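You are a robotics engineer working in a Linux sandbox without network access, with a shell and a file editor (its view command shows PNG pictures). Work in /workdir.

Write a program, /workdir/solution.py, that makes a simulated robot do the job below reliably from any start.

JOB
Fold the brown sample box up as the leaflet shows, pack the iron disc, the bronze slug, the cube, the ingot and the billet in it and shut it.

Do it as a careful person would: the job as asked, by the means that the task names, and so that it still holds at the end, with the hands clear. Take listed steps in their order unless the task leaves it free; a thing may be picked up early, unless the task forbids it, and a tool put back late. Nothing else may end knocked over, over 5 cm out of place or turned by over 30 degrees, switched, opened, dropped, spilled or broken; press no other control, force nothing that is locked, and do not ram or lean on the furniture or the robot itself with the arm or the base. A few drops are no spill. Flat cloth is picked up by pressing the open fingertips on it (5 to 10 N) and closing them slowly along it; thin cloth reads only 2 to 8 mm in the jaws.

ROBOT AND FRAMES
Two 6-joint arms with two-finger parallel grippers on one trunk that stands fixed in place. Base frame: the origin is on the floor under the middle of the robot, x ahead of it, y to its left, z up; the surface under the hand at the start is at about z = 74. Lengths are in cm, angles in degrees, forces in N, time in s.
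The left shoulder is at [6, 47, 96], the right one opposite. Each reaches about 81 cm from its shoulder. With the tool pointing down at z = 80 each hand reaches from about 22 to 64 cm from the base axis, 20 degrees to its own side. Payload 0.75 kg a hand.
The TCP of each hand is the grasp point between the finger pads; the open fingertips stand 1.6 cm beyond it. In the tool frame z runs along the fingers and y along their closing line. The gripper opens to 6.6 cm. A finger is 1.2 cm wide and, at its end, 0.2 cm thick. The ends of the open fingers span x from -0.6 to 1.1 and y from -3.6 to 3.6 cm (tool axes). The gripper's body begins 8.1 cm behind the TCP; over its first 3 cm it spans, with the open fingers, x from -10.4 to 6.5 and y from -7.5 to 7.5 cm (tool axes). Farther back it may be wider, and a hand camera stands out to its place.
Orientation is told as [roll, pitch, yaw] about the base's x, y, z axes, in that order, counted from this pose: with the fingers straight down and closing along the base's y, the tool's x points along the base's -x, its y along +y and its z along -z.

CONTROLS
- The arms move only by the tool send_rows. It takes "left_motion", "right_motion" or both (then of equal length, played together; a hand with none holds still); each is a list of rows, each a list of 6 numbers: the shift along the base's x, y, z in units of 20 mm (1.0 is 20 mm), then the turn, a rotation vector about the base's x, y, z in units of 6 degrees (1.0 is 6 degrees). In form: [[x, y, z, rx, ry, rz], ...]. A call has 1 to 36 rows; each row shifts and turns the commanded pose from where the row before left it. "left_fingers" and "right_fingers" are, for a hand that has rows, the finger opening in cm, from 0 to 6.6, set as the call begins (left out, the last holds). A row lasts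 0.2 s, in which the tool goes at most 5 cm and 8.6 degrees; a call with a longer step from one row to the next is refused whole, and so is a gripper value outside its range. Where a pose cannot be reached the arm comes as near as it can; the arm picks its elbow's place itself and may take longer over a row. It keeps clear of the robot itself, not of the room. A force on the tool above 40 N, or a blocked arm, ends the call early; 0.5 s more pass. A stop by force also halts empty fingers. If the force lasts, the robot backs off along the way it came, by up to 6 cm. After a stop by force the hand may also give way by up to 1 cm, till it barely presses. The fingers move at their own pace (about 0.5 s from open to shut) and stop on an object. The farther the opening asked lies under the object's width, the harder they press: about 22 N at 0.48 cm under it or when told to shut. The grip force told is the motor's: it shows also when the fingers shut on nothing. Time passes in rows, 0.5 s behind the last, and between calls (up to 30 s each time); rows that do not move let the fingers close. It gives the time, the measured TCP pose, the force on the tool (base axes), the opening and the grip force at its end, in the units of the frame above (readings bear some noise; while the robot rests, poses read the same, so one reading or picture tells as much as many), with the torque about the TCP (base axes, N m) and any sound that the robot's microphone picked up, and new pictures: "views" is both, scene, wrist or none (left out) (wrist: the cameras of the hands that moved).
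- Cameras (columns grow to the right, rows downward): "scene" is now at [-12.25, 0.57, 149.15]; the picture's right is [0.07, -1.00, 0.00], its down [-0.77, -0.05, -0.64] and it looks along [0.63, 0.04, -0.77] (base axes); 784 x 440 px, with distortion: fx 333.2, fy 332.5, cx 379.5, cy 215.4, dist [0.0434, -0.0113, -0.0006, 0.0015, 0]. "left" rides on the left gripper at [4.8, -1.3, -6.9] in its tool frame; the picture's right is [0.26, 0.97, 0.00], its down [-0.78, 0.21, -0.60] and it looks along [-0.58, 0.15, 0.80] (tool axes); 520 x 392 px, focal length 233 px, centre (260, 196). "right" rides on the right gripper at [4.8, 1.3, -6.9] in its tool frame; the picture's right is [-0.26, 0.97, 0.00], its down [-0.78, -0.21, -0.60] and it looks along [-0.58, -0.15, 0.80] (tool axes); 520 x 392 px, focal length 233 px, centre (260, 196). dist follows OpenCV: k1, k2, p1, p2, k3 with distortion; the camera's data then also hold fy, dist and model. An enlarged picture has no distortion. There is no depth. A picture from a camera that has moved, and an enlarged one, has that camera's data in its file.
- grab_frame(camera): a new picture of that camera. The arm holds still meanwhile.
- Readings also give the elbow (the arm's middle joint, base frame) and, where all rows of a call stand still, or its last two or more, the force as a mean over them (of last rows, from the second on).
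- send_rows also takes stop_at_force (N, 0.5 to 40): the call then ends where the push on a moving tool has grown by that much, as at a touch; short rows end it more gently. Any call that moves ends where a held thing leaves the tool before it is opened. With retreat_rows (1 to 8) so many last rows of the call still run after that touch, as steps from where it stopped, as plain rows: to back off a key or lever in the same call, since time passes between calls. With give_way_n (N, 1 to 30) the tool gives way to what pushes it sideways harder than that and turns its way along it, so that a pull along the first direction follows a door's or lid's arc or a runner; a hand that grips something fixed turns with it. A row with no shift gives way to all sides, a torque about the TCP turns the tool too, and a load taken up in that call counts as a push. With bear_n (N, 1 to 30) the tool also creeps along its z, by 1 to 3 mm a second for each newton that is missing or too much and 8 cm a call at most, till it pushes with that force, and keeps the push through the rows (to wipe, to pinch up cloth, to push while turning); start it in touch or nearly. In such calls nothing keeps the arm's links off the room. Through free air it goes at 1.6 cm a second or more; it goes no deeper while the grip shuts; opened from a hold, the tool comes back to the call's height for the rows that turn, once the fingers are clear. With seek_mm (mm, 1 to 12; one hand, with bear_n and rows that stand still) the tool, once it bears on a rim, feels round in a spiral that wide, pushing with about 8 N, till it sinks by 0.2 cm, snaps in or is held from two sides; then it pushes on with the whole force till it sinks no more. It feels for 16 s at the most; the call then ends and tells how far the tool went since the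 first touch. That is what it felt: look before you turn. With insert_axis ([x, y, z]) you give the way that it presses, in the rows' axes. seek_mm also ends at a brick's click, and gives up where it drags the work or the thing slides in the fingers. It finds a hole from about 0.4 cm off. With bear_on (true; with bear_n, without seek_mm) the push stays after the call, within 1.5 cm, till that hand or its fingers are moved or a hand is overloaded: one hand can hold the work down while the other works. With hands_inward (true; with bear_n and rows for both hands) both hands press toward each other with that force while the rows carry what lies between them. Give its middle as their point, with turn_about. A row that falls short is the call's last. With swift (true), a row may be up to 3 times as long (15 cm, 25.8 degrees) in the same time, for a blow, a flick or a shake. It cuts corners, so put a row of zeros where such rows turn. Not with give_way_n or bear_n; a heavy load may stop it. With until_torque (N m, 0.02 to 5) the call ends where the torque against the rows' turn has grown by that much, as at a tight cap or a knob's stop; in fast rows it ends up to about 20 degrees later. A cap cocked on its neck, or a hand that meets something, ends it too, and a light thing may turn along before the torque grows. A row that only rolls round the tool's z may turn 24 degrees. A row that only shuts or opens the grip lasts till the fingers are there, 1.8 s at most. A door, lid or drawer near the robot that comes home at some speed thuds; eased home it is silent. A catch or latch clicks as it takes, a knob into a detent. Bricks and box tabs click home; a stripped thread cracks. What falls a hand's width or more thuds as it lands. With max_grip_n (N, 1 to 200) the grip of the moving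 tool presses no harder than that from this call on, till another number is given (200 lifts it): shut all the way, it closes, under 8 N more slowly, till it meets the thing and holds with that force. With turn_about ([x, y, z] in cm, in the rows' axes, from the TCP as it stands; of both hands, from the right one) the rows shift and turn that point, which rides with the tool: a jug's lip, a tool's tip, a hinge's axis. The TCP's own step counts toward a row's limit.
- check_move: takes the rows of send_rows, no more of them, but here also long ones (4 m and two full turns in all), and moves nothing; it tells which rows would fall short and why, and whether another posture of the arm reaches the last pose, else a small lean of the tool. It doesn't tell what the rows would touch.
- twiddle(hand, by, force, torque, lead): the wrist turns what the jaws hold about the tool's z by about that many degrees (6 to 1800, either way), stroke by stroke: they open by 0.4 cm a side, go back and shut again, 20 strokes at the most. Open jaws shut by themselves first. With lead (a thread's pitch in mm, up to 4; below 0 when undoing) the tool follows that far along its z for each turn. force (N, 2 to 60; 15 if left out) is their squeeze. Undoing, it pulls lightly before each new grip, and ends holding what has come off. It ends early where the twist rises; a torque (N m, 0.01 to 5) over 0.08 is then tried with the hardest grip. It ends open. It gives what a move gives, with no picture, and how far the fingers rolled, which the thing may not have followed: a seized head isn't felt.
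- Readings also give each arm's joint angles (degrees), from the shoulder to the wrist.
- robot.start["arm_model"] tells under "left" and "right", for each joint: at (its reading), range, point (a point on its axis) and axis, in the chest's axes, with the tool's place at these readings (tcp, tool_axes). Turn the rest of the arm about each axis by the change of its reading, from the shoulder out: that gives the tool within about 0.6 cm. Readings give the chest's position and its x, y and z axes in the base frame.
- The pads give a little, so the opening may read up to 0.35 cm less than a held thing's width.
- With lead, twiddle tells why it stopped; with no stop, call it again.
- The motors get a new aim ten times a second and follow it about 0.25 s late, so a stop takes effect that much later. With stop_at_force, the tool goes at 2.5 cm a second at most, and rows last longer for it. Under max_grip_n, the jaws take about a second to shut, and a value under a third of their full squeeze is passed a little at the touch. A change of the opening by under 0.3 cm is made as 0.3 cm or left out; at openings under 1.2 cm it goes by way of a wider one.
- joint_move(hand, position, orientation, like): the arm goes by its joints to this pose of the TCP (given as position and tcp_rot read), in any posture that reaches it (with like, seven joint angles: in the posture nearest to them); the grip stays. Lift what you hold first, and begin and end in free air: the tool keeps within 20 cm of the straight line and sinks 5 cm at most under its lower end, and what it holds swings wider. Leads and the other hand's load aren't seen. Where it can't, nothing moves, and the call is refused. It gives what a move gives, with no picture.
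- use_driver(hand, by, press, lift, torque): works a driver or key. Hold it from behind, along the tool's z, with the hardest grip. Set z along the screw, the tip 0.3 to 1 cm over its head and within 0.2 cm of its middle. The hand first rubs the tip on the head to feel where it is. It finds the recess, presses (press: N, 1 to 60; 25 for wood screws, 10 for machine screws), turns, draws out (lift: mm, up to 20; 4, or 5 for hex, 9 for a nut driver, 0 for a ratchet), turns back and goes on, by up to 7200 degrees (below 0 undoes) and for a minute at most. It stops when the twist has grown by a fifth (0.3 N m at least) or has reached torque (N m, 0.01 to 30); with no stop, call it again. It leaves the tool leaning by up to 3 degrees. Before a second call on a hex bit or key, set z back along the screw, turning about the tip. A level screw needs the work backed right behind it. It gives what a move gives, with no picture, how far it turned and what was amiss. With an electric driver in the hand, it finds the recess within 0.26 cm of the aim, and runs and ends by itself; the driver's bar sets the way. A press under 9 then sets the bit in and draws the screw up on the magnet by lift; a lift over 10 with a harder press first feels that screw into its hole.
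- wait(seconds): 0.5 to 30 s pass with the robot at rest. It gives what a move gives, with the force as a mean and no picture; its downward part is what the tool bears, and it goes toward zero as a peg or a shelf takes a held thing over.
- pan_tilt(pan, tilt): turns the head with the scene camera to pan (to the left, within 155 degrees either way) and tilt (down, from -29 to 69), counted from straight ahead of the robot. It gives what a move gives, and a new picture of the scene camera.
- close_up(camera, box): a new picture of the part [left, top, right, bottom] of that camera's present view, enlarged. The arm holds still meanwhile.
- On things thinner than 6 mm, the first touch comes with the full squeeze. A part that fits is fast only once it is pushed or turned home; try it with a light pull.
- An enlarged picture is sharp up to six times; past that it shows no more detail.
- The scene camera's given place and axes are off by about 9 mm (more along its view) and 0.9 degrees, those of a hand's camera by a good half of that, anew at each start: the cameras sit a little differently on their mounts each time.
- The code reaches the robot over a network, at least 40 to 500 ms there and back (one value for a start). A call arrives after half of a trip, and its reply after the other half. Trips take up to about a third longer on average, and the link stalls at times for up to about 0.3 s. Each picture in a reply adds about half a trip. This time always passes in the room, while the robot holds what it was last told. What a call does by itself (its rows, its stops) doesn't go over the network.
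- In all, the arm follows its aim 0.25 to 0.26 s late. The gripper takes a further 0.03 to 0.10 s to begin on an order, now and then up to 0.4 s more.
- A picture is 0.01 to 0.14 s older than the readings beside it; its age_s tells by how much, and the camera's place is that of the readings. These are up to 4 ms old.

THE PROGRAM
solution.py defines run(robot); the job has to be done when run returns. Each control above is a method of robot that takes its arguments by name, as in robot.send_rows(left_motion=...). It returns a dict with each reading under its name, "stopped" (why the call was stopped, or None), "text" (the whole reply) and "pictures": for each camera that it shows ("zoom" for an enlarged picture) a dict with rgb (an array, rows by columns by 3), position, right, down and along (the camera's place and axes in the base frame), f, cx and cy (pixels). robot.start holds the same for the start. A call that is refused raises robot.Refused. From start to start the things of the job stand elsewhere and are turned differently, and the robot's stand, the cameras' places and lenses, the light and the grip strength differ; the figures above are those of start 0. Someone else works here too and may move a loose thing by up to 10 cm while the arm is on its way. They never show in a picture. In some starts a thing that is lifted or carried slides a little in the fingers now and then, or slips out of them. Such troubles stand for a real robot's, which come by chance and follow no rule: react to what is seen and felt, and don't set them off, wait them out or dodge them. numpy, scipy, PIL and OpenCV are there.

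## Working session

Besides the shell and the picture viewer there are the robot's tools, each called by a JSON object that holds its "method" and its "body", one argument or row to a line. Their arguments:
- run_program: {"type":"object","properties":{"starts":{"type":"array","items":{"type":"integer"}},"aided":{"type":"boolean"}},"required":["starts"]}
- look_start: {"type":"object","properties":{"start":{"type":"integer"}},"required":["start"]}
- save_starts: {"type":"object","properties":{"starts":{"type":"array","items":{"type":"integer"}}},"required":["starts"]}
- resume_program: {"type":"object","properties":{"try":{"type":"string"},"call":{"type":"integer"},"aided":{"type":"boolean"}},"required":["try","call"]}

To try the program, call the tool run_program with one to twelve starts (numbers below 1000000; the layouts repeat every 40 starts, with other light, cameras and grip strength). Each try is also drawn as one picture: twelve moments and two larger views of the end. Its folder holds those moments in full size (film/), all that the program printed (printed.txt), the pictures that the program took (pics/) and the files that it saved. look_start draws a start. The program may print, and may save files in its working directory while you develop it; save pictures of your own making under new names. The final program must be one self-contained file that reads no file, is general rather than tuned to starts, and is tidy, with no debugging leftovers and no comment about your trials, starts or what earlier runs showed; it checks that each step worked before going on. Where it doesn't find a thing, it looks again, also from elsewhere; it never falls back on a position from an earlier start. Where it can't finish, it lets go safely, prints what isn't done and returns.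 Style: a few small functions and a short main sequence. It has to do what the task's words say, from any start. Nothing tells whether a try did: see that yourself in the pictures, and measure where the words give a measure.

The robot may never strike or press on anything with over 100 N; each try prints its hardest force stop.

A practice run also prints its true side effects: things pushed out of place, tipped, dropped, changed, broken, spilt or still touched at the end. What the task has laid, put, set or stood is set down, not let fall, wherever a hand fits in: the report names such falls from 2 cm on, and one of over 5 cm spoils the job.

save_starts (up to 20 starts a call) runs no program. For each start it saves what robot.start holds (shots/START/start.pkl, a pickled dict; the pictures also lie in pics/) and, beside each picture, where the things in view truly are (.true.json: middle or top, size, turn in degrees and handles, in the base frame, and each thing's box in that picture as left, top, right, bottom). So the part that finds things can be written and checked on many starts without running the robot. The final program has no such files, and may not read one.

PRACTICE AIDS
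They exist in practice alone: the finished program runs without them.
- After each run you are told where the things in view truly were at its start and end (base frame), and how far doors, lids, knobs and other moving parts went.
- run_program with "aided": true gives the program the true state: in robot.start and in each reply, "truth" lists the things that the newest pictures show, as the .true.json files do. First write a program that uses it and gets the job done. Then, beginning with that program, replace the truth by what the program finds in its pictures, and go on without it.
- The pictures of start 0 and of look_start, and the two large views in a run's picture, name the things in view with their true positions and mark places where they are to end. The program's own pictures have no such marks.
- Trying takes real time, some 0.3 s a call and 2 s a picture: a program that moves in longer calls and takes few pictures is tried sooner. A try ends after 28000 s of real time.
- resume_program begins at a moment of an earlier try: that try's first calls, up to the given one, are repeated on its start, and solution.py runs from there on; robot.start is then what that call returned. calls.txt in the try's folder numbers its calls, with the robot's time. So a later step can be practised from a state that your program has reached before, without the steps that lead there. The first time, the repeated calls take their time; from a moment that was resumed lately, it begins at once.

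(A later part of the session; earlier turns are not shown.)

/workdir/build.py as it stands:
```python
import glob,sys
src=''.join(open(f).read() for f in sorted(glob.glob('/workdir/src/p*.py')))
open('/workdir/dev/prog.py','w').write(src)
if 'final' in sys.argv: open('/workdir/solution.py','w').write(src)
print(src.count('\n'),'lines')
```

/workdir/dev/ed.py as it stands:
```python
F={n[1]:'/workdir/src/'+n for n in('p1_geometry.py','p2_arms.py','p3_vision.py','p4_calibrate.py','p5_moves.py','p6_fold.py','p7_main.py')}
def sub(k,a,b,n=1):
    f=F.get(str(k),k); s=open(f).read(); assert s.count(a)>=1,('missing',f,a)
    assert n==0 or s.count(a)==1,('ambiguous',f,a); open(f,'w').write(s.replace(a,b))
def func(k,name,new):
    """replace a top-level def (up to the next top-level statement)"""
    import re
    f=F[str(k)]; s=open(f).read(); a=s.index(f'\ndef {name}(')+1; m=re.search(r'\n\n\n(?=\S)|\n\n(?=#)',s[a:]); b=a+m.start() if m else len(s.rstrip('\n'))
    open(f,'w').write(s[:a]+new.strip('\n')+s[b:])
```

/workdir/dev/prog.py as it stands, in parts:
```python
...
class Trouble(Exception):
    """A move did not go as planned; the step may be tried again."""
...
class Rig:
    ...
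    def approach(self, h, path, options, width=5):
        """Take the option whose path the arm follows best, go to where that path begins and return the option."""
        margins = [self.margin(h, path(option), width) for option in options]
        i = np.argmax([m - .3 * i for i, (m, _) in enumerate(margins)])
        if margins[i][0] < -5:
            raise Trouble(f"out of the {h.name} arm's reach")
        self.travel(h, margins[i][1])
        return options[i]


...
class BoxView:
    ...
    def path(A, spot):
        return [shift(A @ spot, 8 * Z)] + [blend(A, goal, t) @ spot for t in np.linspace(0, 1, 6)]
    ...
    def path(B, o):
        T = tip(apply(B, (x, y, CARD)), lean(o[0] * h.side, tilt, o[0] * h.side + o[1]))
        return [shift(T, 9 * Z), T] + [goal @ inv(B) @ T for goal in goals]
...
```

```bash
cd /workdir && python3 - <<'E'
import sys; sys.path.insert(0,'dev')
from ed import *
sub(2,"""        i = np.argmax([m - .3 * i for i, (m, _) in enumerate(margins)])
        if margins[i][0] < -5:
            raise Trouble(f"out of the {h.name} arm's reach")
""","""        if all(m < -5 for m, _ in margins):
            raise Trouble(f"out of the {h.name} arm's reach")
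        i = np.argmax([m - .3 * i for i, (m, _) in enumerate(margins)])
""")
E
python3 build.py final && python3 dev/dry.py 093_start18 | tail -1 | cut -c400-900; mkdir -p dev/good104 && cp src/*.py dev/good104/
```

```text
1542 lines
he box out of the way [321, 105]; put the board back [328, 108]; done [336, 109]
```

{"method": "run_program", "body": {
  "starts": [32,33,34,35,36,37,38,39,68,70,93,95],
  "aided": false
}}

```text
start 32: the program ran to its end; ended at 127 s after 123 calls; force stops 0; side effects: none; picture: runs/104_start32/film.png
truly, at the start (base frame, cm): brown sample box middle [38.3, -30.6, 74.1], turned 147.0 degrees; iron disc middle [37.2, 17.5, 75.9], turned 20.0 degrees; brown sample box inside top [38.2, -30.7, 74.3], turned 147.0 degrees; bronze slug middle [32.6, 9.7, 75.9], turned 27.0 degrees; cube middle [41.6, 10.4, 76.0], turned 34.0 degrees; ingot middle [37.1, 2.6, 75.9], turned 41.0 degrees; billet middle [46.1, 3.3, 75.9], turned 48.0 degrees; brown sample box front wall middle [44.1, -21.9, 74.1], turned to -0.0 degrees (shut 90.0, open 0.0); brown sample box wall top middle [45.5, -19.7, 74.1], turned to -0.0 degrees (shut 90.0, open 0.0); brown sample box left side middle [47.9, -36.9, 74.1], turned to 0.0 degrees (shut 90.0, open 0.0); brown sample box inner wall middle [46.9, -17.6, 74.1], turned to 0.0 degrees (shut 90.0, open 0.0); brown sample box right side middle [28.8, -24.3, 74.1], turned to 0.0 degrees (shut 90.0, open 0.0); brown sample box left front ear middle [53.7, -27.9, 74.1], turned to -0.0 degrees (shut 90.0, open 0.0); brown sample box back wall middle [32.6, -39.3, 74.1], turned to -0.0 degrees (shut 90.0, open 0.0); round robin board middle [38.3, 8.2, 74.5], turned 32.0 degrees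; brown sample box right front ear middle [34.7, -15.4, 74.1], turned to -0.0 degrees (shut 90.0, open 0.0)
truly, at the end (base frame, cm): brown sample box middle [38.3, -30.6, 74.1], turned 147.0 degrees; iron disc middle [37.2, 17.5, 75.9], turned 20.0 degrees; brown sample box inside top [38.2, -30.7, 74.3], turned 147.0 degrees; bronze slug middle [32.6, 9.7, 75.9], turned 27.0 degrees; cube middle [41.6, 10.4, 76.0], turned 34.0 degrees; ingot middle [37.1, 2.6, 75.9], turned 41.0 degrees; billet middle [46.1, 3.3, 75.9], turned 48.0 degrees; brown sample box lid middle [27.1, -47.5, 74.1], turned to 0.0 degrees (shut 90.0, open 0.0); brown sample box right lid wing middle [18.3, -42.0, 74.1], turned to 0.0 degrees (shut 90.0, open 0.0); brown sample box back wall middle [32.6, -39.3, 74.1], turned to -0.0 degrees (shut 90.0, open 0.0); brown sample box lid flap middle [21.9, -55.4, 74.1], turned to 0.0 degrees (shut 90.0, open 0.0); brown sample box right back ear middle [23.1, -32.9, 74.1], turned to 0.0 degrees (shut 90.0, open 0.0); brown sample box left lid wing middle [35.7, -53.5, 74.1], turned to 0.0 degrees (shut 90.0, open 0.0); brown sample box left back ear middle [42.1, -45.5, 74.1], turned to 0.0 degrees (shut 90.0, open 0.0); brown sample box right side middle [28.8, -24.3, 74.1], turned to 0.0 degrees (shut 90.0, open 0.0); brown sample box left side middle [47.9, -36.9, 74.1], turned to 0.0 degrees (shut 90.0, open 0.0)
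truly, parts that move: brown sample box front wall turns from 90 (shut) to 0 (open) degrees: -0 at the start, -0 to -0 on the way, -0 at the end; brown sample box wall top turns from 90 (shut) to 0 (open) degrees: -0 at the start, -0 to -0 on the way, -0 at the end; brown sample box left side turns from 90 (shut) to 0 (open) degrees: 0 at the start, 0 to 0 on the way, 0 at the end; brown sample box inner wall turns from 90 (shut) to 0 (open) degrees: 0 at the start, 0 to 0 on the way, 0 at the end; brown sample box right side turns from 90 (shut) to 0 (open) degrees: 0 at the start, 0 to 0 on the way, 0 at the end; brown sample box left front ear turns from 90 (shut) to 0 (open) degrees: -0 at the start, -0 to -0 on the way, -0 at the end; brown sample box back wall turns from 90 (shut) to 0 (open) degrees: -0 at the start, -0 to -0 on the way, -0 at the end; brown sample box right front ear turns from 90 (shut) to 0 (open) degrees: -0 at the start, -0 to -0 on the way, -0 at the end
slide the board aside: out of the left arm's reach
slide the board aside: out of the left arm's reach
slide the board aside: out of the left arm's reach
slide the board aside: out of the left arm's reach
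slide the board aside: out of the left arm's reach
slide the board aside: out of the left arm's reach
Stopped: could not slide the board aside.  Not done: get ready, fold, pack, shut, put board back

start 33: the program ran to its end; ended at 957 s after 608 calls; force stops 0; side effects: none; picture: runs/104_start33/film.png
truly, at the start (base frame, cm): brown sample box middle [36.4, -23.6, 74.1], turned 169.0 degrees; iron disc middle [23.8, 19.4, 75.9], turned 95.0 degrees; brown sample box inside top [36.3, -23.8, 74.3], turned 169.0 degrees; bronze slug middle [30.2, 12.9, 75.9], turned 102.0 degrees; cube middle [31.9, 21.8, 76.0], turned 109.0 degrees; ingot middle [38.2, 15.4, 75.9], turned 116.0 degrees; billet middle [39.9, 24.3, 75.9], turned 123.0 degrees; brown sample box inner wall middle [39.5, -8.3, 74.1], turned to 0.0 degrees (shut 90.0, open 0.0); brown sample box wall top middle [39.0, -10.8, 74.1], turned to -0.0 degrees (shut 90.0, open 0.0); brown sample box front wall middle [38.4, -13.4, 74.1], turned to -0.0 degrees (shut 90.0, open 0.0); brown sample box right front ear middle [27.3, -10.9, 74.1], turned to -0.0 degrees (shut 90.0, open 0.0); round robin board middle [33.1, 18.0, 74.5], turned 107.0 degrees; brown sample box right side middle [25.2, -21.3, 74.1], turned to 0.0 degrees (shut 90.0, open 0.0); brown sample box left front ear middle [49.7, -15.4, 74.1], turned to -0.0 degrees (shut 90.0, open 0.0); brown sample box left side middle [47.6, -25.9, 74.1], turned to 0.0 degrees (shut 90.0, open 0.0); brown sample box back wall middle [34.3, -33.8, 74.1], turned to -0.0 degrees (shut 90.0, open 0.0)
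truly, at the end (base frame, cm): brown sample box middle [36.8, -17.5, 74.1], turned 180.0 degrees; brown sample box inside top [36.8, -17.7, 74.3], turned 180.0 degrees; bronze slug middle [33.2, -20.1, 75.2], turned 102.0 degrees; brown sample box right back ear middle [30.2, -25.4, 76.4], turned to 89.4 degrees (shut 90.0, open 0.0); brown sample box back wall middle [36.8, -25.8, 76.4], turned to 87.4 degrees (shut 90.0, open 0.0); brown sample box left back ear middle [43.4, -25.4, 76.4], turned to 89.4 degrees (shut 90.0, open 0.0); brown sample box right lid wing middle [28.4, -18.0, 76.6], turned to 98.8 degrees (shut 90.0, open 0.0); brown sample box lid middle [36.8, -18.2, 78.3], turned to 95.1 degrees (shut 90.0, open 0.0); brown sample box right side middle [27.7, -17.5, 76.4], turned to 89.8 degrees (shut 90.0, open 0.0); round robin board middle [31.9, 17.5, 74.5], turned 107.0 degrees; brown sample box left lid wing middle [45.3, -18.0, 76.6], turned to 98.1 degrees (shut 90.0, open 0.0); brown sample box left side middle [46.0, -17.5, 76.4], turned to 89.8 degrees (shut 90.0, open 0.0)
truly, parts that move: brown sample box inner wall turns from 90 (shut) to 0 (open) degrees: 0 at the start, 0 to 109.6 on the way, 84.3 at the end; brown sample box wall top turns from 90 (shut) to 0 (open) degrees: -0 at the start, -0 to 97.6 on the way, 94.8 at the end; brown sample box front wall turns from 90 (shut) to 0 (open) degrees: -0 at the start, -0 to 90 on the way, 89.4 at the end; brown sample box right front ear turns from 90 (shut) to 0 (open) degrees: -0 at the start, -16.6 to 126.8 on the way, 89.6 at the end; brown sample box right side turns from 90 (shut) to 0 (open) degrees: 0 at the start, 0 to 142 on the way, 89.8 at the end; brown sample box left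 front ear turns from 90 (shut) to 0 (open) degrees: -0 at the start, -12.5 to 129.5 on the way, 89.6 at the end; brown sample box left side turns from 90 (shut) to 0 (open) degrees: 0 at the start, -0.4 to 140.4 on the way, 89.8 at the end; brown sample box back wall turns from 90 (shut) to 0 (open) degrees: -0 at the start, -1.4 to 87.4 on the way, 87.4 at the end

start 34: the program ran to its end; ended at 1030 s after 629 calls; force stops 0; side effects: none; picture: runs/104_start34/film.png
truly, at the start (base frame, cm): brown sample box middle [36.8, -31.2, 74.1], turned -176.0 degrees; iron disc middle [32.7, 7.2, 75.9], turned 108.0 degrees; brown sample box inside top [36.8, -31.3, 74.3], turned -176.0 degrees; bronze slug middle [40.4, 2.4, 75.9], turned 115.0 degrees; cube middle [40.0, 11.4, 76.0], turned 122.0 degrees; ingot middle [47.6, 6.6, 75.9], turned 129.0 degrees; billet middle [47.3, 15.6, 75.9], turned 136.0 degrees; brown sample box inner wall middle [35.6, -15.7, 74.1], turned to 0.0 degrees (shut 90.0, open 0.0); brown sample box wall top middle [35.8, -18.2, 74.1], turned to -0.0 degrees (shut 90.0, open 0.0); brown sample box front wall middle [36.0, -20.8, 74.1], turned to -0.0 degrees (shut 90.0, open 0.0); brown sample box right front ear middle [24.6, -21.4, 74.1], turned to -0.0 degrees (shut 90.0, open 0.0); round robin board middle [42.1, 8.0, 74.5], turned 120.0 degrees; brown sample box left front ear middle [47.3, -19.6, 74.1], turned to -0.0 degrees (shut 90.0, open 0.0); brown sample box right side middle [25.4, -32.0, 74.1], turned to 0.0 degrees (shut 90.0, open 0.0); brown sample box left side middle [48.2, -30.3, 74.1], turned to 0.0 degrees (shut 90.0, open 0.0); brown sample box back wall middle [37.6, -41.6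, 74.1], turned to -0.0 degrees (shut 90.0, open 0.0)
truly, at the end (base frame, cm): brown sample box middle [36.7, -18.0, 74.1], turned 180.0 degrees; iron disc middle [40.0, -20.6, 75.2], turned 108.0 degrees; brown sample box inside top [36.7, -18.2, 74.3], turned 180.0 degrees; brown sample box right back ear middle [30.1, -25.9, 76.4], turned to 89.4 degrees (shut 90.0, open 0.0); brown sample box back wall middle [36.6, -26.3, 76.4], turned to 87.4 degrees (shut 90.0, open 0.0); brown sample box right lid wing middle [28.2, -18.5, 76.6], turned to 96.8 degrees (shut 90.0, open 0.0); brown sample box left back ear middle [43.3, -25.9, 76.4], turned to 89.4 degrees (shut 90.0, open 0.0); brown sample box lid middle [36.7, -18.7, 78.3], turned to 95.1 degrees (shut 90.0, open 0.0); brown sample box right side middle [27.5, -18.0, 76.4], turned to 90.3 degrees (shut 90.0, open 0.0); brown sample box left lid wing middle [45.2, -18.5, 76.6], turned to 95.4 degrees (shut 90.0, open 0.0); brown sample box left side middle [45.8, -18.1, 76.4], turned to 89.8 degrees (shut 90.0, open 0.0)
truly, parts that move: brown sample box inner wall turns from 90 (shut) to 0 (open) degrees: 0 at the start, 0 to 108.4 on the way, 84.3 at the end; brown sample box wall top turns from 90 (shut) to 0 (open) degrees: -0 at the start, -0 to 97.6 on the way, 94.8 at the end; brown sample box front wall turns from 90 (shut) to 0 (open) degrees: -0 at the start, -0 to 90.5 on the way, 89.4 at the end; brown sample box right front ear turns from 90 (shut) to 0 (open) degrees: -0 at the start, -13.9 to 128 on the way, 89.6 at the end; brown sample box left front ear turns from 90 (shut) to 0 (open) degrees: -0 at the start, -12.4 to 127.3 on the way, 89.6 at the end; brown sample box right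 side turns from 90 (shut) to 0 (open) degrees: 0 at the start, 0 to 141.1 on the way, 90.3 at the end; brown sample box left side turns from 90 (shut) to 0 (open) degrees: 0 at the start, -0.8 to 140.4 on the way, 89.8 at the end; brown sample box back wall turns from 90 (shut) to 0 (open) degrees: -0 at the start, -1.4 to 87.4 on the way, 87.4 at the end

start 35: the program ran to its end; ended at 1097 s after 608 calls; force stops 0; side effects: none; picture: runs/104_start35/film.png
truly, at the start (base frame, cm): brown sample box middle [43.5, -18.3, 74.1], turned -175.0 degrees; iron disc middle [55.4, 4.8, 75.9], turned -99.0 degrees; brown sample box inside top [43.5, -18.5, 74.3], turned -175.0 degrees; bronze slug middle [50.8, 12.5, 75.9], turned -92.0 degrees; cube middle [47.0, 4.3, 76.0], turned -85.0 degrees; ingot middle [42.4, 12.0, 75.9], turned -78.0 degrees; billet middle [38.6, 3.8, 75.9], turned -71.0 degrees; round robin board middle [46.7, 8.3, 74.5], turned -87.0 degrees; brown sample box right side middle [32.1, -19.4, 74.1], turned to 0.0 degrees (shut 90.0, open 0.0); brown sample box right back ear middle [33.1, -29.7, 74.1], turned to 0.0 degrees (shut 90.0, open 0.0); brown sample box right front ear middle [31.2, -8.8, 74.1], turned to -0.0 degrees (shut 90.0, open 0.0); brown sample box back wall middle [44.5, -28.7, 74.1], turned to -0.0 degrees (shut 90.0, open 0.0); brown sample box front wall middle [42.5, -8.0, 74.1], turned to -0.0 degrees (shut 90.0, open 0.0); brown sample box wall top middle [42.3, -5.4, 74.1], turned to -0.0 degrees (shut 90.0, open 0.0); brown sample box inner wall middle [42.0, -2.8, 74.1], turned to 0.0 degrees (shut 90.0, open 0.0); brown sample box left side middle [54.9, -17.3, 74.1], turned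 to 0.0 degrees (shut 90.0, open 0.0)
truly, at the end (base frame, cm): brown sample box middle [37.2, -18.1, 74.1], turned 180.0 degrees; iron disc middle [40.4, -20.7, 75.2], turned -98.0 degrees; brown sample box inside top [37.2, -18.3, 74.3], turned 180.0 degrees; bronze slug middle [33.5, -20.6, 75.2], turned -91.0 degrees; cube middle [37.0, -15.2, 75.3], turned -179.0 degrees; ingot middle [41.7, -15.0, 75.2], turned -89.0 degrees; billet middle [32.6, -15.3, 75.2], turned -119.0 degrees; brown sample box right back ear middle [30.6, -25.9, 76.4], turned to 89.4 degrees (shut 90.0, open 0.0); brown sample box back wall middle [37.2, -26.4, 76.4], turned to 87.4 degrees (shut 90.0, open 0.0); brown sample box right lid wing middle [28.7, -18.6, 76.6], turned to 96.4 degrees (shut 90.0, open 0.0); brown sample box lid middle [37.2, -18.8, 78.3], turned to 95.1 degrees (shut 90.0, open 0.0); brown sample box right side middle [28.1, -18.1, 76.4], turned to 89.9 degrees (shut 90.0, open 0.0); brown sample box left lid wing middle [45.9, -18.6, 76.6], turned to 91.7 degrees (shut 90.0, open 0.0); brown sample box left side middle [46.4, -18.1, 76.4], turned to 89.8 degrees (shut 90.0, open 0.0)
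truly, parts that move: brown sample box right side turns from 90 (shut) to 0 (open) degrees: 0 at the start, 0 to 140.7 on the way, 89.9 at the end; brown sample box right back ear turns from 90 (shut) to 0 (open) degrees: 0 at the start, -13.2 to 156.9 on the way, 89.4 at the end; brown sample box right front ear turns from 90 (shut) to 0 (open) degrees: -0 at the start, -13.2 to 127.1 on the way, 89.6 at the end; brown sample box back wall turns from 90 (shut) to 0 (open) degrees: -0 at the start, -1.4 to 87.4 on the way, 87.4 at the end; brown sample box front wall turns from 90 (shut) to 0 (open) degrees: -0 at the start, -0 to 89.9 on the way, 89.4 at the end; brown sample box wall top turns from 90 (shut) to 0 (open) degrees: -0 at the start, -0 to 97.5 on the way, 94.9 at the end; brown sample box inner wall turns from 90 (shut) to 0 (open) degrees: 0 at the start, 0 to 108.1 on the way, 84.2 at the end; brown sample box left side turns from 90 (shut) to 0 (open) degrees: 0 at the start, -0.4 to 140.3 on the way, 89.8 at the end

start 36: the program ran to its end; ended at 1167 s after 593 calls; force stops 0; side effects: none; picture: runs/104_start36/film.png
truly, at the start (base frame, cm): brown sample box middle [39.7, -16.4, 74.1], turned -162.0 degrees; iron disc middle [26.4, 19.3, 75.9], turned 103.0 degrees; brown sample box inside top [39.8, -16.6, 74.3], turned -162.0 degrees; bronze slug middle [33.6, 13.9, 75.9], turned 110.0 degrees; cube middle [34.0, 23.0, 76.0], turned 117.0 degrees; ingot middle [41.2, 17.5, 75.9], turned 124.0 degrees; billet middle [41.6, 26.6, 75.9], turned 131.0 degrees; brown sample box front wall middle [36.6, -6.5, 74.1], turned to -0.0 degrees (shut 90.0, open 0.0); brown sample box wall top middle [35.8, -4.0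, 74.1], turned to -0.0 degrees (shut 90.0, open 0.0); brown sample box inner wall middle [35.0, -1.6, 74.1], turned to 0.0 degrees (shut 90.0, open 0.0); brown sample box right front ear middle [25.6, -9.7, 74.1], turned to -0.0 degrees (shut 90.0, open 0.0); brown sample box right side middle [28.8, -19.9, 74.1], turned to 0.0 degrees (shut 90.0, open 0.0); brown sample box left front ear middle [47.4, -2.8, 74.1], turned to -0.0 degrees (shut 90.0, open 0.0); round robin board middle [35.8, 19.4, 74.5], turned 115.0 degrees; brown sample box left side middle [50.6, -13.0, 74.1], turned to 0.0 degrees (shut 90.0, open 0.0); brown sample box back wall middle [42.9, -26.4, 74.1], turned to -0.0 degrees (shut 90.0, open 0.0)
truly, at the end (base frame, cm): brown sample box middle [35.9, -18.3, 74.1], turned 180.0 degrees; iron disc middle [39.3, -20.9, 75.2], turned 104.0 degrees; brown sample box inside top [35.9, -18.5, 74.3], turned 180.0 degrees; cube middle [36.0, -15.6, 75.3], turned 0.0 degrees; ingot middle [40.4, -15.6, 75.2], turned 90.0 degrees; billet middle [31.6, -15.4, 75.2], turned 89.0 degrees; brown sample box right back ear middle [29.2, -26.1, 76.4], turned to 89.4 degrees (shut 90.0, open 0.0); brown sample box back wall middle [35.8, -26.6, 76.4], turned to 87.4 degrees (shut 90.0, open 0.0); brown sample box left back ear middle [42.5, -26.2, 76.4], turned to 89.4 degrees (shut 90.0, open 0.0); brown sample box right lid wing middle [27.4, -18.8, 76.6], turned to 96.0 degrees (shut 90.0, open 0.0); brown sample box lid middle [35.9, -19.0, 78.3], turned to 95.1 degrees (shut 90.0, open 0.0); brown sample box right side middle [26.7, -18.3, 76.4], turned to 90.2 degrees (shut 90.0, open 0.0); round robin board middle [35.0, 18.7, 74.5], turned 115.0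 degrees; brown sample box left lid wing middle [44.4, -18.9, 76.6], turned to 97.0 degrees (shut 90.0, open 0.0); brown sample box left side middle [45.0, -18.4, 76.4], turned to 89.8 degrees (shut 90.0, open 0.0); brown sample box wall top middle [35.9, -10.5, 78.6], turned to 94.8 degrees (shut 90.0, open 0.0)
truly, parts that move: brown sample box front wall turns from 90 (shut) to 0 (open) degrees: -0 at the start, -0 to 90 on the way, 89.4 at the end; brown sample box wall top turns from 90 (shut) to 0 (open) degrees: -0 at the start, -0 to 97.5 on the way, 94.8 at the end; brown sample box inner wall turns from 90 (shut) to 0 (open) degrees: 0 at the start, 0 to 109.5 on the way, 84.3 at the end; brown sample box right front ear turns from 90 (shut) to 0 (open) degrees: -0 at the start, -17.6 to 128.7 on the way, 89.6 at the end; brown sample box right side turns from 90 (shut) to 0 (open) degrees: 0 at the start, -0.1 to 142.4 on the way, 90.2 at the end; brown sample box left front ear turns from 90 (shut) to 0 (open) degrees: -0 at the start, -14.1 to 129.3 on the way, 89.6 at the end; brown sample box left side turns from 90 (shut) to 0 (open) degrees: 0 at the start, -0.6 to 141.2 on the way, 89.8 at the end; brown sample box back wall turns from 90 (shut) to 0 (open) degrees: -0 at the start, -1.4 to 88.1 on the way, 87.4 at the end

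start 37: the program ran to its end; ended at 1161 s after 623 calls; force stops 0; side effects: none; picture: runs/104_start37/film.png
truly, at the start (base frame, cm): brown sample box middle [40.6, -26.2, 74.1], turned 171.0 degrees; iron disc middle [53.0, -4.7, 75.9], turned -159.0 degrees; brown sample box inside top [40.5, -26.4, 74.3], turned 171.0 degrees; bronze slug middle [57.4, 3.2, 75.9], turned -152.0 degrees; cube middle [48.4, 2.3, 76.0], turned -145.0 degrees; ingot middle [52.8, 10.2, 75.9], turned -138.0 degrees; billet middle [43.8, 9.3, 75.9], turned -131.0 degrees; brown sample box back wall middle [39.0, -36.5, 74.1], turned to -0.0 degrees (shut 90.0, open 0.0); round robin board middle [51.7, 4.6, 74.5], turned -147.0 degrees; brown sample box left back ear middle [50.3, -38.2, 74.1], turned to 0.0 degrees (shut 90.0, open 0.0); brown sample box left side middle [51.8, -28.0, 74.1], turned to 0.0 degrees (shut 90.0, open 0.0); brown sample box inner wall middle [42.9, -10.9, 74.1], turned to 0.0 degrees (shut 90.0, open 0.0); brown sample box right back ear middle [27.7, -34.8, 74.1], turned to 0.0 degrees (shut 90.0, open 0.0); brown sample box right side middle [29.3, -24.5, 74.1], turned to 0.0 degrees (shut 90.0, open 0.0); brown sample box lid middle [37.5, -46.3, 74.1], turned to 0.0 degrees (shut 90.0, open 0.0); brown sample box right front ear middle [30.9, -14.0, 74.1], turned to -0.0 degrees (shut 90.0, open 0.0)
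truly, at the end (base frame, cm): brown sample box middle [36.3, -21.9, 74.1], turned -180.0 degrees; iron disc middle [39.6, -24.5, 75.2], turned -156.0 degrees; brown sample box inside top [36.3, -22.1, 74.3], turned -180.0 degrees; cube middle [36.2, -19.2, 75.3], turned 91.0 degrees; brown sample box right back ear middle [29.8, -29.8, 76.4], turned to 89.4 degrees (shut 90.0, open 0.0); brown sample box back wall middle [36.4, -30.2, 76.4], turned to 87.3 degrees (shut 90.0, open 0.0); brown sample box right lid wing middle [27.8, -22.5, 76.7], turned to 95.9 degrees (shut 90.0, open 0.0); brown sample box lid middle [36.3, -22.6, 78.4], turned to 94.5 degrees (shut 90.0, open 0.0); brown sample box right side middle [27.2, -22.0, 76.4], turned to 90.0 degrees (shut 90.0, open 0.0); brown sample box left back ear middle [43.0, -29.7, 76.4], turned to 89.4 degrees (shut 90.0, open 0.0); brown sample box left lid wing middle [44.8, -22.3, 76.7], turned to 96.4 degrees (shut 90.0, open 0.0); brown sample box wall top middle [36.3, -14.1, 78.6], turned to 94.8 degrees (shut 90.0, open 0.0); brown sample box left side middle [45.5, -21.9, 76.4], turned to 89.8 degrees (shut 90.0, open 0.0); brown sample box right front ear middle [30.0, -14.1, 76.4], turned to 89.6 degrees (shut 90.0, open 0.0); brown sample box lid flap middle [36.3, -14.9, 76.3], turned to 85.1 degrees (shut 90.0, open 0.0); brown sample box inner wall middle [36.3, -14.5, 76.4], turned to 84.3 degrees (shut 90.0, open 0.0)
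truly, parts that move: brown sample box back wall turns from 90 (shut) to 0 (open) degrees: -0 at the start, -1.5 to 87.3 on the way, 87.3 at the end; brown sample box left back ear turns from 90 (shut) to 0 (open) degrees: 0 at the start, -10.9 to 157.4 on the way, 89.4 at the end; brown sample box left side turns from 90 (shut) to 0 (open) degrees: 0 at the start, -0.4 to 139.7 on the way, 89.8 at the end; brown sample box inner wall turns from 90 (shut) to 0 (open) degrees: 0 at the start, 0 to 109.2 on the way, 84.3 at the end; brown sample box right back ear turns from 90 (shut) to 0 (open) degrees: 0 at the start, -16 to 157.5 on the way, 89.4 at the end; brown sample box right side turns from 90 (shut) to 0 (open) degrees: 0 at the start, 0 to 141.9 on the way, 90 at the end; brown sample box lid turns from 90 (shut) to 0 (open) degrees: 0 at the start, -3.9 to 94.5 on the way, 94.5 at the end; brown sample box right front ear turns from 90 (shut) to 0 (open) degrees: -0 at the start, -16 to 129.3 on the way, 89.6 at the end

start 38: the program ran to its end; ended at 1100 s after 599 calls; force stops 0; side effects: none; picture: runs/104_start38/film.png
truly, at the start (base frame, cm): brown sample box middle [37.9, -19.1, 74.1], turned 150.0 degrees; iron disc middle [31.4, 13.1, 75.9], turned 133.0 degrees; brown sample box inside top [37.8, -19.3, 74.3], turned 150.0 degrees; bronze slug middle [40.4, 11.9, 75.9], turned 140.0 degrees; cube middle [36.3, 19.9, 76.0], turned 147.0 degrees; ingot middle [45.2, 18.8, 75.9], turned 154.0 degrees; billet middle [41.1, 26.8, 75.9], turned 161.0 degrees; round robin board middle [39.6, 17.7, 74.5], turned 145.0 degrees; brown sample box right front ear middle [33.3, -4.2, 74.1], turned to -0.0 degrees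 (shut 90.0, open 0.0); brown sample box right side middle [28.0, -13.5, 74.1], turned to 0.0 degrees (shut 90.0, open 0.0); brown sample box front wall middle [43.0, -10.1, 74.1], turned to -0.0 degrees (shut 90.0, open 0.0); brown sample box wall top middle [44.3, -7.8, 74.1], turned to -0.0 degrees (shut 90.0, open 0.0); brown sample box right back ear middle [22.9, -22.5, 74.1], turned to 0.0 degrees (shut 90.0, open 0.0); brown sample box inner wall middle [45.6, -5.6, 74.1], turned to 0.0 degrees (shut 90.0, open 0.0); brown sample box back wall middle [32.7, -28.2, 74.1], turned to -0.0 degrees (shut 90.0, open 0.0); brown sample box left front ear middle [53.1, -15.5, 74.1], turned to -0.0 degrees (shut 90.0, open 0.0)
truly, at the end (base frame, cm): brown sample box middle [36.7, -17.9, 74.1], turned -180.0 degrees; iron disc middle [40.2, -20.1, 75.2], turned 135.0 degrees; brown sample box inside top [36.7, -18.1, 74.3], turned -180.0 degrees; brown sample box right back ear middle [30.1, -25.8, 76.4], turned to 89.4 degrees (shut 90.0, open 0.0); brown sample box back wall middle [36.7, -26.2, 76.4], turned to 87.4 degrees (shut 90.0, open 0.0); brown sample box right lid wing middle [28.3, -18.4, 76.6], turned to 99.0 degrees (shut 90.0, open 0.0); brown sample box left back ear middle [43.3, -25.8, 76.4], turned to 89.4 degrees (shut 90.0, open 0.0); brown sample box lid middle [36.7, -18.6, 78.3], turned to 95.0 degrees (shut 90.0, open 0.0); brown sample box right side middle [27.6, -17.9, 76.4], turned to 90.2 degrees (shut 90.0, open 0.0); round robin board middle [38.9, 17.0, 74.5], turned 145.0 degrees; brown sample box left lid wing middle [45.2, -18.4, 76.6], turned to 96.1 degrees (shut 90.0, open 0.0); brown sample box left side middle [45.9,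 -17.9, 76.4], turned to 89.8 degrees (shut 90.0, open 0.0)
truly, parts that move: brown sample box right front ear turns from 90 (shut) to 0 (open) degrees: -0 at the start, -13.1 to 127.2 on the way, 89.6 at the end; brown sample box right side turns from 90 (shut) to 0 (open) degrees: 0 at the start, 0 to 140.7 on the way, 90.2 at the end; brown sample box front wall turns from 90 (shut) to 0 (open) degrees: -0 at the start, -0 to 90 on the way, 89.4 at the end; brown sample box wall top turns from 90 (shut) to 0 (open) degrees: -0 at the start, -0 to 97.6 on the way, 94.8 at the end; brown sample box right back ear turns from 90 (shut) to 0 (open) degrees: 0 at the start, -13.1 to 157.8 on the way, 89.4 at the end; brown sample box inner wall turns from 90 (shut) to 0 (open) degrees: 0 at the start, 0 to 109.3 on the way, 84.2 at the end; brown sample box back wall turns from 90 (shut) to 0 (open) degrees: -0 at the start, -1.4 to 87.4 on the way, 87.4 at the end; brown sample box left front ear turns from 90 (shut) to 0 (open) degrees: -0 at the start, -10.6 to 128 on the way, 89.6 at the end

start 39: the program ran to its end; ended at 1234 s after 629 calls; force stops 0; side effects: none; picture: runs/104_start39/film.png
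truly, at the start (base frame, cm): brown sample box middle [41.9, -37.6, 74.1], turned -164.0 degrees; iron disc middle [47.8, 7.3, 75.9], turned 16.0 degrees; brown sample box inside top [41.9, -37.7, 74.3], turned -164.0 degrees; bronze slug middle [42.7, -0.2, 75.9], turned 23.0 degrees; cube middle [51.7, -0.2, 76.0], turned 30.0 degrees; ingot middle [46.6, -7.6, 75.9], turned 37.0 degrees; billet middle [55.6, -7.6, 75.9], turned 44.0 degrees; brown sample box wall top middle [38.2, -25.1, 74.1], turned to -0.0 degrees (shut 90.0, open 0.0); brown sample box front wall middle [38.9, -27.6, 74.1], turned to -0.0 degrees (shut 90.0, open 0.0); brown sample box inner wall middle [37.5, -22.6, 74.1], turned to 0.0 degrees (shut 90.0, open 0.0); round robin board middle [48.2, -2.1, 74.5], turned 28.0 degrees; brown sample box right front ear middle [27.9, -30.5, 74.1], turned to -0.0 degrees (shut 90.0, open 0.0); brown sample box left front ear middle [49.8, -24.1, 74.1], turned to -0.0 degrees (shut 90.0, open 0.0); brown sample box right side middle [30.9, -40.8, 74.1], turned to 0.0 degrees (shut 90.0, open 0.0); brown sample box left side middle [52.8, -34.4, 74.1], turned to 0.0 degrees (shut 90.0, open 0.0); brown sample box back wall middle [44.8, -47.6, 74.1], turned to -0.0 degrees (shut 90.0, open 0.0)
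truly, at the end (base frame, cm): brown sample box middle [37.8, -28.6, 74.1], turned -179.0 degrees; brown sample box inside top [37.8, -28.8, 74.3], turned -179.0 degrees; bronze slug middle [34.0, -31.2, 75.2], turned 20.0 degrees; ingot middle [42.5, -25.8, 75.2], turned 60.0 degrees; brown sample box right back ear middle [31.3, -36.5, 76.4], turned to 89.4 degrees (shut 90.0, open 0.0); brown sample box back wall middle [37.9, -36.9, 76.4], turned to 87.4 degrees (shut 90.0, open 0.0); brown sample box right lid wing middle [29.4, -29.2, 76.6], turned to 100.4 degrees (shut 90.0, open 0.0); brown sample box right side middle [28.6, -28.7, 76.4], turned to 90.3 degrees (shut 90.0, open 0.0); brown sample box lid middle [37.8, -29.3, 78.3], turned to 95.1 degrees (shut 90.0, open 0.0); brown sample box left back ear middle [44.5, -36.4, 76.4], turned to 89.4 degrees (shut 90.0, open 0.0); brown sample box wall top middle [37.7, -20.8, 78.6], turned to 94.9 degrees (shut 90.0, open 0.0); brown sample box right front ear middle [31.4, -20.8, 76.4], turned to 89.6 degrees (shut 90.0, open 0.0); brown sample box left lid wing middle [46.3, -29.0, 76.6], turned to 97.2 degrees (shut 90.0, open 0.0); brown sample box lid flap middle [37.7, -21.6, 76.2], turned to 84.5 degrees (shut 90.0, open 0.0); brown sample box inner wall middle [37.7, -21.2, 76.4], turned to 84.2 degrees (shut 90.0, open 0.0); brown sample box left side middle [46.9, -28.5, 76.4], turned to 89.8 degrees (shut 90.0, open 0.0)
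truly, parts that move: brown sample box wall top turns from 90 (shut) to 0 (open) degrees: -0 at the start, -0 to 97.9 on the way, 94.9 at the end; brown sample box front wall turns from 90 (shut) to 0 (open) degrees: -0 at the start, -0 to 90.1 on the way, 89.4 at the end; brown sample box inner wall turns from 90 (shut) to 0 (open) degrees: 0 at the start, 0 to 109 on the way, 84.2 at the end; brown sample box right front ear turns from 90 (shut) to 0 (open) degrees: -0 at the start, -14.9 to 129 on the way, 89.6 at the end; brown sample box left front ear turns from 90 (shut) to 0 (open) degrees: -0 at the start, -11.6 to 129 on the way, 89.6 at the end; brown sample box right side turns from 90 (shut) to 0 (open) degrees: 0 at the start, 0 to 141.6 on the way, 90.3 at the end; brown sample box left side turns from 90 (shut) to 0 (open) degrees: 0 at the start, -0.9 to 140 on the way, 89.8 at the end; brown sample box back wall turns from 90 (shut) to 0 (open) degrees: -0 at the start, -1.4 to 87.6 on the way, 87.4 at the end

start 68: the program ran to its end; ended at 1070 s after 634 calls; force stops 0; side effects: none; picture: runs/104_start68/film.png
truly, at the start (base frame, cm): brown sample box middle [38.2, -33.1, 74.1], turned -174.0 degrees; iron disc middle [29.8, -3.6, 75.9], turned 109.0 degrees; brown sample box inside top [38.2, -33.3, 74.3], turned -174.0 degrees; bronze slug middle [37.6, -8.2, 75.9], turned 116.0 degrees; cube middle [37.0, 0.8, 76.0], turned 123.0 degrees; ingot middle [44.8, -3.8, 75.9], turned 130.0 degrees; billet middle [44.2, 5.2, 75.9], turned 137.0 degrees; round robin board middle [39.2, -2.5, 74.5], turned 121.0 degrees; brown sample box right side middle [26.8, -34.3, 74.1], turned to 0.0 degrees (shut 90.0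, open 0.0); brown sample box inner wall middle [36.5, -17.6, 74.1], turned to 0.0 degrees (shut 90.0, open 0.0); brown sample box front wall middle [37.1, -22.7, 74.1], turned to -0.0 degrees (shut 90.0, open 0.0); brown sample box wall top middle [36.8, -20.1, 74.1], turned to -0.0 degrees (shut 90.0, open 0.0); brown sample box back wall middle [39.3, -43.5, 74.1], turned to -0.0 degrees (shut 90.0, open 0.0); brown sample box right front ear middle [25.7, -23.7, 74.1], turned to -0.0 degrees (shut 90.0, open 0.0); brown sample box left side middle [49.5, -31.9, 74.1], turned to 0.0 degrees (shut 90.0, open 0.0); brown sample box right back ear middle [27.9, -44.6, 74.1], turned to 0.0 degrees (shut 90.0, open 0.0)
truly, at the end (base frame, cm): brown sample box middle [37.9, -27.8, 74.1], turned -179.0 degrees; iron disc middle [41.2, -30.1, 75.2], turned 110.0 degrees; brown sample box inside top [37.9, -28.0, 74.3], turned -179.0 degrees; bronze slug middle [34.1, -30.2, 75.2], turned 117.0 degrees; ingot middle [42.4, -24.9, 75.2], turned 92.0 degrees; billet middle [33.5, -24.7, 75.2], turned 90.0 degrees; brown sample box right back ear middle [31.4, -35.8, 76.4], turned to 89.4 degrees (shut 90.0, open 0.0); brown sample box back wall middle [38.0, -36.1, 76.4], turned to 87.4 degrees (shut 90.0, open 0.0); brown sample box right lid wing middle [29.4, -28.4, 76.6], turned to 96.6 degrees (shut 90.0, open 0.0); brown sample box right side middle [28.7, -27.9, 76.4], turned to 90.1 degrees (shut 90.0, open 0.0); brown sample box lid middle [37.9, -28.5, 78.3], turned to 95.1 degrees (shut 90.0, open 0.0); brown sample box left back ear middle [44.6, -35.6, 76.4], turned to 89.4 degrees (shut 90.0, open 0.0); brown sample box wall top middle [37.8, -20.0, 78.6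], turned to 94.8 degrees (shut 90.0, open 0.0); brown sample box right front ear middle [31.5, -20.1, 76.4], turned to 89.6 degrees (shut 90.0, open 0.0); brown sample box left lid wing middle [46.4, -28.2, 76.6], turned to 95.4 degrees (shut 90.0, open 0.0); brown sample box lid flap middle [37.8, -20.8, 76.2], turned to 84.5 degrees (shut 90.0, open 0.0)
truly, parts that move: brown sample box right side turns from 90 (shut) to 0 (open) degrees: 0 at the start, 0 to 140.8 on the way, 90.1 at the end; brown sample box inner wall turns from 90 (shut) to 0 (open) degrees: 0 at the start, 0 to 108.1 on the way, 84.3 at the end; brown sample box front wall turns from 90 (shut) to 0 (open) degrees: -0 at the start, -0 to 89.9 on the way, 89.4 at the end; brown sample box wall top turns from 90 (shut) to 0 (open) degrees: -0 at the start, -0 to 97.8 on the way, 94.8 at the end; brown sample box back wall turns from 90 (shut) to 0 (open) degrees: -0 at the start, -1.5 to 87.5 on the way, 87.4 at the end; brown sample box right front ear turns from 90 (shut) to 0 (open) degrees: -0 at the start, -13.3 to 127.9 on the way, 89.6 at the end; brown sample box left side turns from 90 (shut) to 0 (open) degrees: 0 at the start, -0.2 to 140.6 on the way, 89.8 at the end; brown sample box right back ear turns from 90 (shut) to 0 (open) degrees: 0 at the start, -13.3 to 156.7 on the way, 89.4 at the end

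start 70: the program ran to its end; ended at 979 s after 628 calls; force stops 0; side effects: none; picture: runs/104_start70/film.png
truly, at the start (base frame, cm): brown sample box middle [42.1, -27.0, 74.1], turned -164.0 degrees; iron disc middle [37.0, 12.3, 75.9], turned -3.0 degrees; brown sample box inside top [42.1, -27.2, 74.3], turned -164.0 degrees; bronze slug middle [29.8, 6.9, 75.9], turned 4.0 degrees; cube middle [38.3, 4.0, 76.0], turned 11.0 degrees; ingot middle [31.1, -1.4, 75.9], turned 18.0 degrees; billet middle [39.7, -4.2, 75.9], turned 25.0 degrees; brown sample box right side middle [31.1, -30.1, 74.1], turned to 0.0 degrees (shut 90.0, open 0.0); brown sample box right front ear middle [28.2, -19.9, 74.1], turned to -0.0 degrees (shut 90.0, open 0.0); brown sample box front wall middle [39.2, -17.0, 74.1], turned to -0.0 degrees (shut 90.0, open 0.0); round robin board middle [34.4, 3.3, 74.5], turned 9.0 degrees; brown sample box wall top middle [38.5, -14.5, 74.1], turned to -0.0 degrees (shut 90.0, open 0.0); brown sample box inner wall middle [37.8, -12.0, 74.1], turned to 0.0 degrees (shut 90.0, open 0.0); brown sample box right back ear middle [34.0, -40.1, 74.1], turned to 0.0 degrees (shut 90.0, open 0.0); brown sample box back wall middle [44.9, -37.0, 74.1], turned to -0.0 degrees (shut 90.0, open 0.0); brown sample box left side middle [53.1, -23.9, 74.1], turned to 0.0 degrees (shut 90.0, open 0.0)
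truly, at the end (base frame, cm): brown sample box middle [36.8, -21.8, 74.1], turned -180.0 degrees; iron disc middle [40.2, -23.8, 75.2], turned 3.0 degrees; brown sample box inside top [36.8, -22.0, 74.3], turned -180.0 degrees; bronze slug middle [33.2, -24.1, 75.2], turned 6.0 degrees; cube middle [37.6, -18.9, 75.3], turned -88.0 degrees; ingot middle [41.3, -17.9, 75.2], turned -119.0 degrees; billet middle [32.4, -18.7, 75.2], turned -92.0 degrees; brown sample box right back ear middle [30.2, -29.7, 76.4], turned to 89.4 degrees (shut 90.0, open 0.0); brown sample box back wall middle [36.8, -30.1, 76.4], turned to 87.4 degrees (shut 90.0, open 0.0); brown sample box right lid wing middle [28.2, -22.4, 76.6], turned to 94.4 degrees (shut 90.0, open 0.0); brown sample box lid middle [36.8, -22.5, 78.3], turned to 95.1 degrees (shut 90.0, open 0.0); brown sample box right side middle [27.6, -21.9, 76.4], turned to 90.0 degrees (shut 90.0, open 0.0); brown sample box left back ear middle [43.4, -29.6, 76.4], turned to 89.4 degrees (shut 90.0, open 0.0); brown sample box left lid wing middle [45.3, -22.3, 76.6], turned to 94.6 degrees (shut 90.0, open 0.0); brown sample box wall top middle [36.7, -14.0, 78.6], turned to 94.6 degrees (shut 90.0, open 0.0); brown sample box left side middle [45.9, -21.8, 76.4], turned to 89.8 degrees (shut 90.0, open 0.0)
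truly, parts that move: brown sample box right side turns from 90 (shut) to 0 (open) degrees: 0 at the start, 0 to 137.5 on the way, 90 at the end; brown sample box right front ear turns from 90 (shut) to 0 (open) degrees: -0 at the start, -6.4 to 128.3 on the way, 89.6 at the end; brown sample box front wall turns from 90 (shut) to 0 (open) degrees: -0 at the start, -0 to 90.2 on the way, 89.4 at the end; brown sample box wall top turns from 90 (shut) to 0 (open) degrees: -0 at the start, -0 to 97.9 on the way, 94.6 at the end; brown sample box inner wall turns from 90 (shut) to 0 (open) degrees: 0 at the start, 0 to 108.5 on the way, 84.5 at the end; brown sample box right back ear turns from 90 (shut) to 0 (open) degrees: 0 at the start, -6.3 to 159.3 on the way, 89.4 at the end; brown sample box back wall turns from 90 (shut) to 0 (open) degrees: -0 at the start, -1.4 to 87.4 on the way, 87.4 at the end; brown sample box left side turns from 90 (shut) to 0 (open) degrees: 0 at the start, -0.8 to 141 on the way, 89.8 at the end

start 93: the program ran to its end; ended at 1003 s after 627 calls; force stops 0; side effects: none; picture: runs/104_start93/film.png
truly, at the start (base frame, cm): brown sample box middle [35.9, -29.3, 74.1], turned 154.0 degrees; iron disc middle [46.8, -6.4, 75.9], turned -160.0 degrees; brown sample box inside top [35.8, -29.5, 74.3], turned 154.0 degrees; bronze slug middle [51.4, 1.4, 75.9], turned -153.0 degrees; cube middle [42.4, 0.7, 76.0], turned -146.0 degrees; ingot middle [46.9, 8.5, 75.9], turned -139.0 degrees; billet middle [37.9, 7.8, 75.9], turned -132.0 degrees; round robin board middle [45.7, 2.9, 74.5], turned -148.0 degrees; brown sample box front wall middle [40.4, -19.9, 74.1], turned to -0.0 degrees (shut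 90.0, open 0.0); brown sample box wall top middle [41.5, -17.6, 74.1], turned to -0.0 degrees (shut 90.0, open 0.0); brown sample box inner wall middle [42.6, -15.3, 74.1], turned to 0.0 degrees (shut 90.0, open 0.0); brown sample box left front ear middle [50.8, -24.6, 74.1], turned to -0.0 degrees (shut 90.0, open 0.0); brown sample box left side middle [46.2, -34.3, 74.1], turned to 0.0 degrees (shut 90.0, open 0.0); brown sample box right front ear middle [30.2, -14.8, 74.1], turned to -0.0 degrees (shut 90.0, open 0.0); brown sample box right side middle [25.6, -24.4, 74.1], turned to 0.0 degrees (shut 90.0, open 0.0); brown sample box back wall middle [31.4, -38.7, 74.1], turned to -0.0 degrees (shut 90.0, open 0.0)
truly, at the end (base frame, cm): brown sample box middle [36.7, -23.5, 74.1], turned 179.0 degrees; iron disc middle [39.9, -25.9, 75.2], turned -158.0 degrees; brown sample box inside top [36.7, -23.6, 74.3], turned 179.0 degrees; cube middle [36.9, -20.6, 75.3], turned 90.0 degrees; ingot middle [41.2, -21.2, 75.2], turned 90.0 degrees; billet middle [31.9, -21.1, 75.2], turned 89.0 degrees; brown sample box right back ear middle [30.0, -31.2, 76.4], turned to 89.4 degrees (shut 90.0, open 0.0); brown sample box back wall middle [36.6, -31.7, 76.4], turned to 87.4 degrees (shut 90.0, open 0.0); brown sample box right lid wing middle [28.1, -23.8, 76.6], turned to 94.3 degrees (shut 90.0, open 0.0); brown sample box lid middle [36.7, -24.2, 78.3], turned to 95.1 degrees (shut 90.0, open 0.0); brown sample box right side middle [27.5, -23.4, 76.4], turned to 90.0 degrees (shut 90.0, open 0.0); brown sample box left back ear middle [43.2, -31.4, 76.4], turned to 89.4 degrees (shut 90.0, open 0.0); brown sample box left lid wing middle [45.2, -24.1, 76.6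], turned to 94.8 degrees (shut 90.0, open 0.0); brown sample box wall top middle [36.8, -15.6, 78.6], turned to 94.8 degrees (shut 90.0, open 0.0); brown sample box right front ear middle [30.5, -15.5, 76.4], turned to 89.6 degrees (shut 90.0, open 0.0); brown sample box left side middle [45.8, -23.6, 76.4], turned to 89.8 degrees (shut 90.0, open 0.0)
truly, parts that move: brown sample box front wall turns from 90 (shut) to 0 (open) degrees: -0 at the start, -0 to 90 on the way, 89.4 at the end; brown sample box wall top turns from 90 (shut) to 0 (open) degrees: -0 at the start, -0 to 97.5 on the way, 94.8 at the end; brown sample box inner wall turns from 90 (shut) to 0 (open) degrees: 0 at the start, 0 to 108.4 on the way, 84.3 at the end; brown sample box left front ear turns from 90 (shut) to 0 (open) degrees: -0 at the start, -12.2 to 128.2 on the way, 89.6 at the end; brown sample box left side turns from 90 (shut) to 0 (open) degrees: 0 at the start, -0.7 to 140.3 on the way, 89.8 at the end; brown sample box right front ear turns from 90 (shut) to 0 (open) degrees: -0 at the start, -14.3 to 128.2 on the way, 89.6 at the end; brown sample box right side turns from 90 (shut) to 0 (open) degrees: 0 at the start, 0 to 141.3 on the way, 90 at the end; brown sample box back wall turns from 90 (shut) to 0 (open) degrees: -0 at the start, -1.5 to 87.6 on the way, 87.4 at the end

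start 95: the program ran to its end; ended at 1061 s after 636 calls; force stops 0; side effects: none; picture: runs/104_start95/film.png
truly, at the start (base frame, cm): brown sample box middle [53.7, -26.9, 74.1], turned 159.0 degrees; iron disc middle [47.1, 12.7, 75.9], turned -5.0 degrees; brown sample box inside top [53.6, -27.1, 74.3], turned 159.0 degrees; bronze slug middle [39.7, 7.5, 75.9], turned 2.0 degrees; cube middle [48.1, 4.3, 76.0], turned 9.0 degrees; ingot middle [40.7, -0.8, 75.9], turned 16.0 degrees; billet middle [49.2, -4.0, 75.9], turned 23.0 degrees; brown sample box right side middle [43.1, -22.8, 74.1], turned to 0.0 degrees (shut 90.0, open 0.0); brown sample box right front ear middle [46.9, -12.8, 74.1], turned to -0.0 degrees (shut 90.0, open 0.0); brown sample box right back ear middle [39.3, -32.5, 74.1], turned to 0.0 degrees (shut 90.0, open 0.0); round robin board middle [44.2, 3.7, 74.5], turned 7.0 degrees; brown sample box front wall middle [57.5, -17.2, 74.1], turned to -0.0 degrees (shut 90.0, open 0.0); brown sample box back wall middle [49.9, -36.6, 74.1], turned to -0.0 degrees (shut 90.0, open 0.0); brown sample box wall top middle [58.4, -14.8, 74.1], turned to -0.0 degrees (shut 90.0, open 0.0); brown sample box right lid wing middle [36.5, -42.4, 74.1], turned to 0.0 degrees (shut 90.0, open 0.0); brown sample box inner wall middle [59.3, -12.4, 74.1], turned to -0.0 degrees (shut 90.0, open 0.0)
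truly, at the end (base frame, cm): brown sample box middle [37.3, -21.3, 74.1], turned 179.0 degrees; brown sample box inside top [37.3, -21.5, 74.3], turned 179.0 degrees; ingot middle [41.8, -19.0, 75.2], turned -90.0 degrees; billet middle [33.0, -18.9, 75.2], turned -91.0 degrees; brown sample box back wall middle [37.2, -29.6, 76.4], turned to 87.4 degrees (shut 90.0, open 0.0); brown sample box right lid wing middle [28.8, -21.7, 76.6], turned to 95.9 degrees (shut 90.0, open 0.0); brown sample box lid middle [37.3, -22.0, 78.3], turned to 95.1 degrees (shut 90.0, open 0.0); brown sample box right side middle [28.2, -21.2, 76.4], turned to 90.2 degrees (shut 90.0, open 0.0); brown sample box left back ear middle [43.8, -29.2, 76.4], turned to 89.4 degrees (shut 90.0, open 0.0); brown sample box left lid wing middle [45.8, -21.9, 76.6], turned to 95.5 degrees (shut 90.0, open 0.0); brown sample box left side middle [46.5, -21.4, 76.4], turned to 89.7 degrees (shut 90.0, open 0.0); brown sample box wall top middle [37.4, -13.5, 78.6], turned to 94.7 degrees (shut 90.0, open 0.0); brown sample box right front ear middle [31.1, -13.4, 76.4], turned to 89.6 degrees (shut 90.0, open 0.0); brown sample box lid flap middle [37.4, -14.3, 76.2], turned to 84.5 degrees (shut 90.0, open 0.0); brown sample box inner wall middle [37.4, -13.8, 76.4], turned to 84.4 degrees (shut 90.0, open 0.0); brown sample box front wall middle [37.4, -13.1, 76.4], turned to 89.4 degrees (shut 90.0, open 0.0)
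truly, parts that move: brown sample box right side turns from 90 (shut) to 0 (open) degrees: 0 at the start, 0 to 140.1 on the way, 90.2 at the end; brown sample box right front ear turns from 90 (shut) to 0 (open) degrees: -0 at the start, -11.8 to 127.4 on the way, 89.6 at the end; brown sample box right back ear turns from 90 (shut) to 0 (open) degrees: 0 at the start, -11.7 to 157.6 on the way, 89.4 at the end; brown sample box front wall turns from 90 (shut) to 0 (open) degrees: -0 at the start, -0 to 90.3 on the way, 89.4 at the end; brown sample box back wall turns from 90 (shut) to 0 (open) degrees: -0 at the start, -1.5 to 87.4 on the way, 87.4 at the end; brown sample box wall top turns from 90 (shut) to 0 (open) degrees: -0 at the start, -0 to 98.1 on the way, 94.7 at the end; brown sample box right lid wing turns from 90 (shut) to 0 (open) degrees: 0 at the start, 0 to 172 on the way, 95.9 at the end; brown sample box inner wall turns from 90 (shut) to 0 (open) degrees: -0 at the start, -0 to 109 on the way, 84.4 at the end
fold the right wing: stopped in row 16 (right hand): the held thing left the tool; the commanded pose is now the measured one
```

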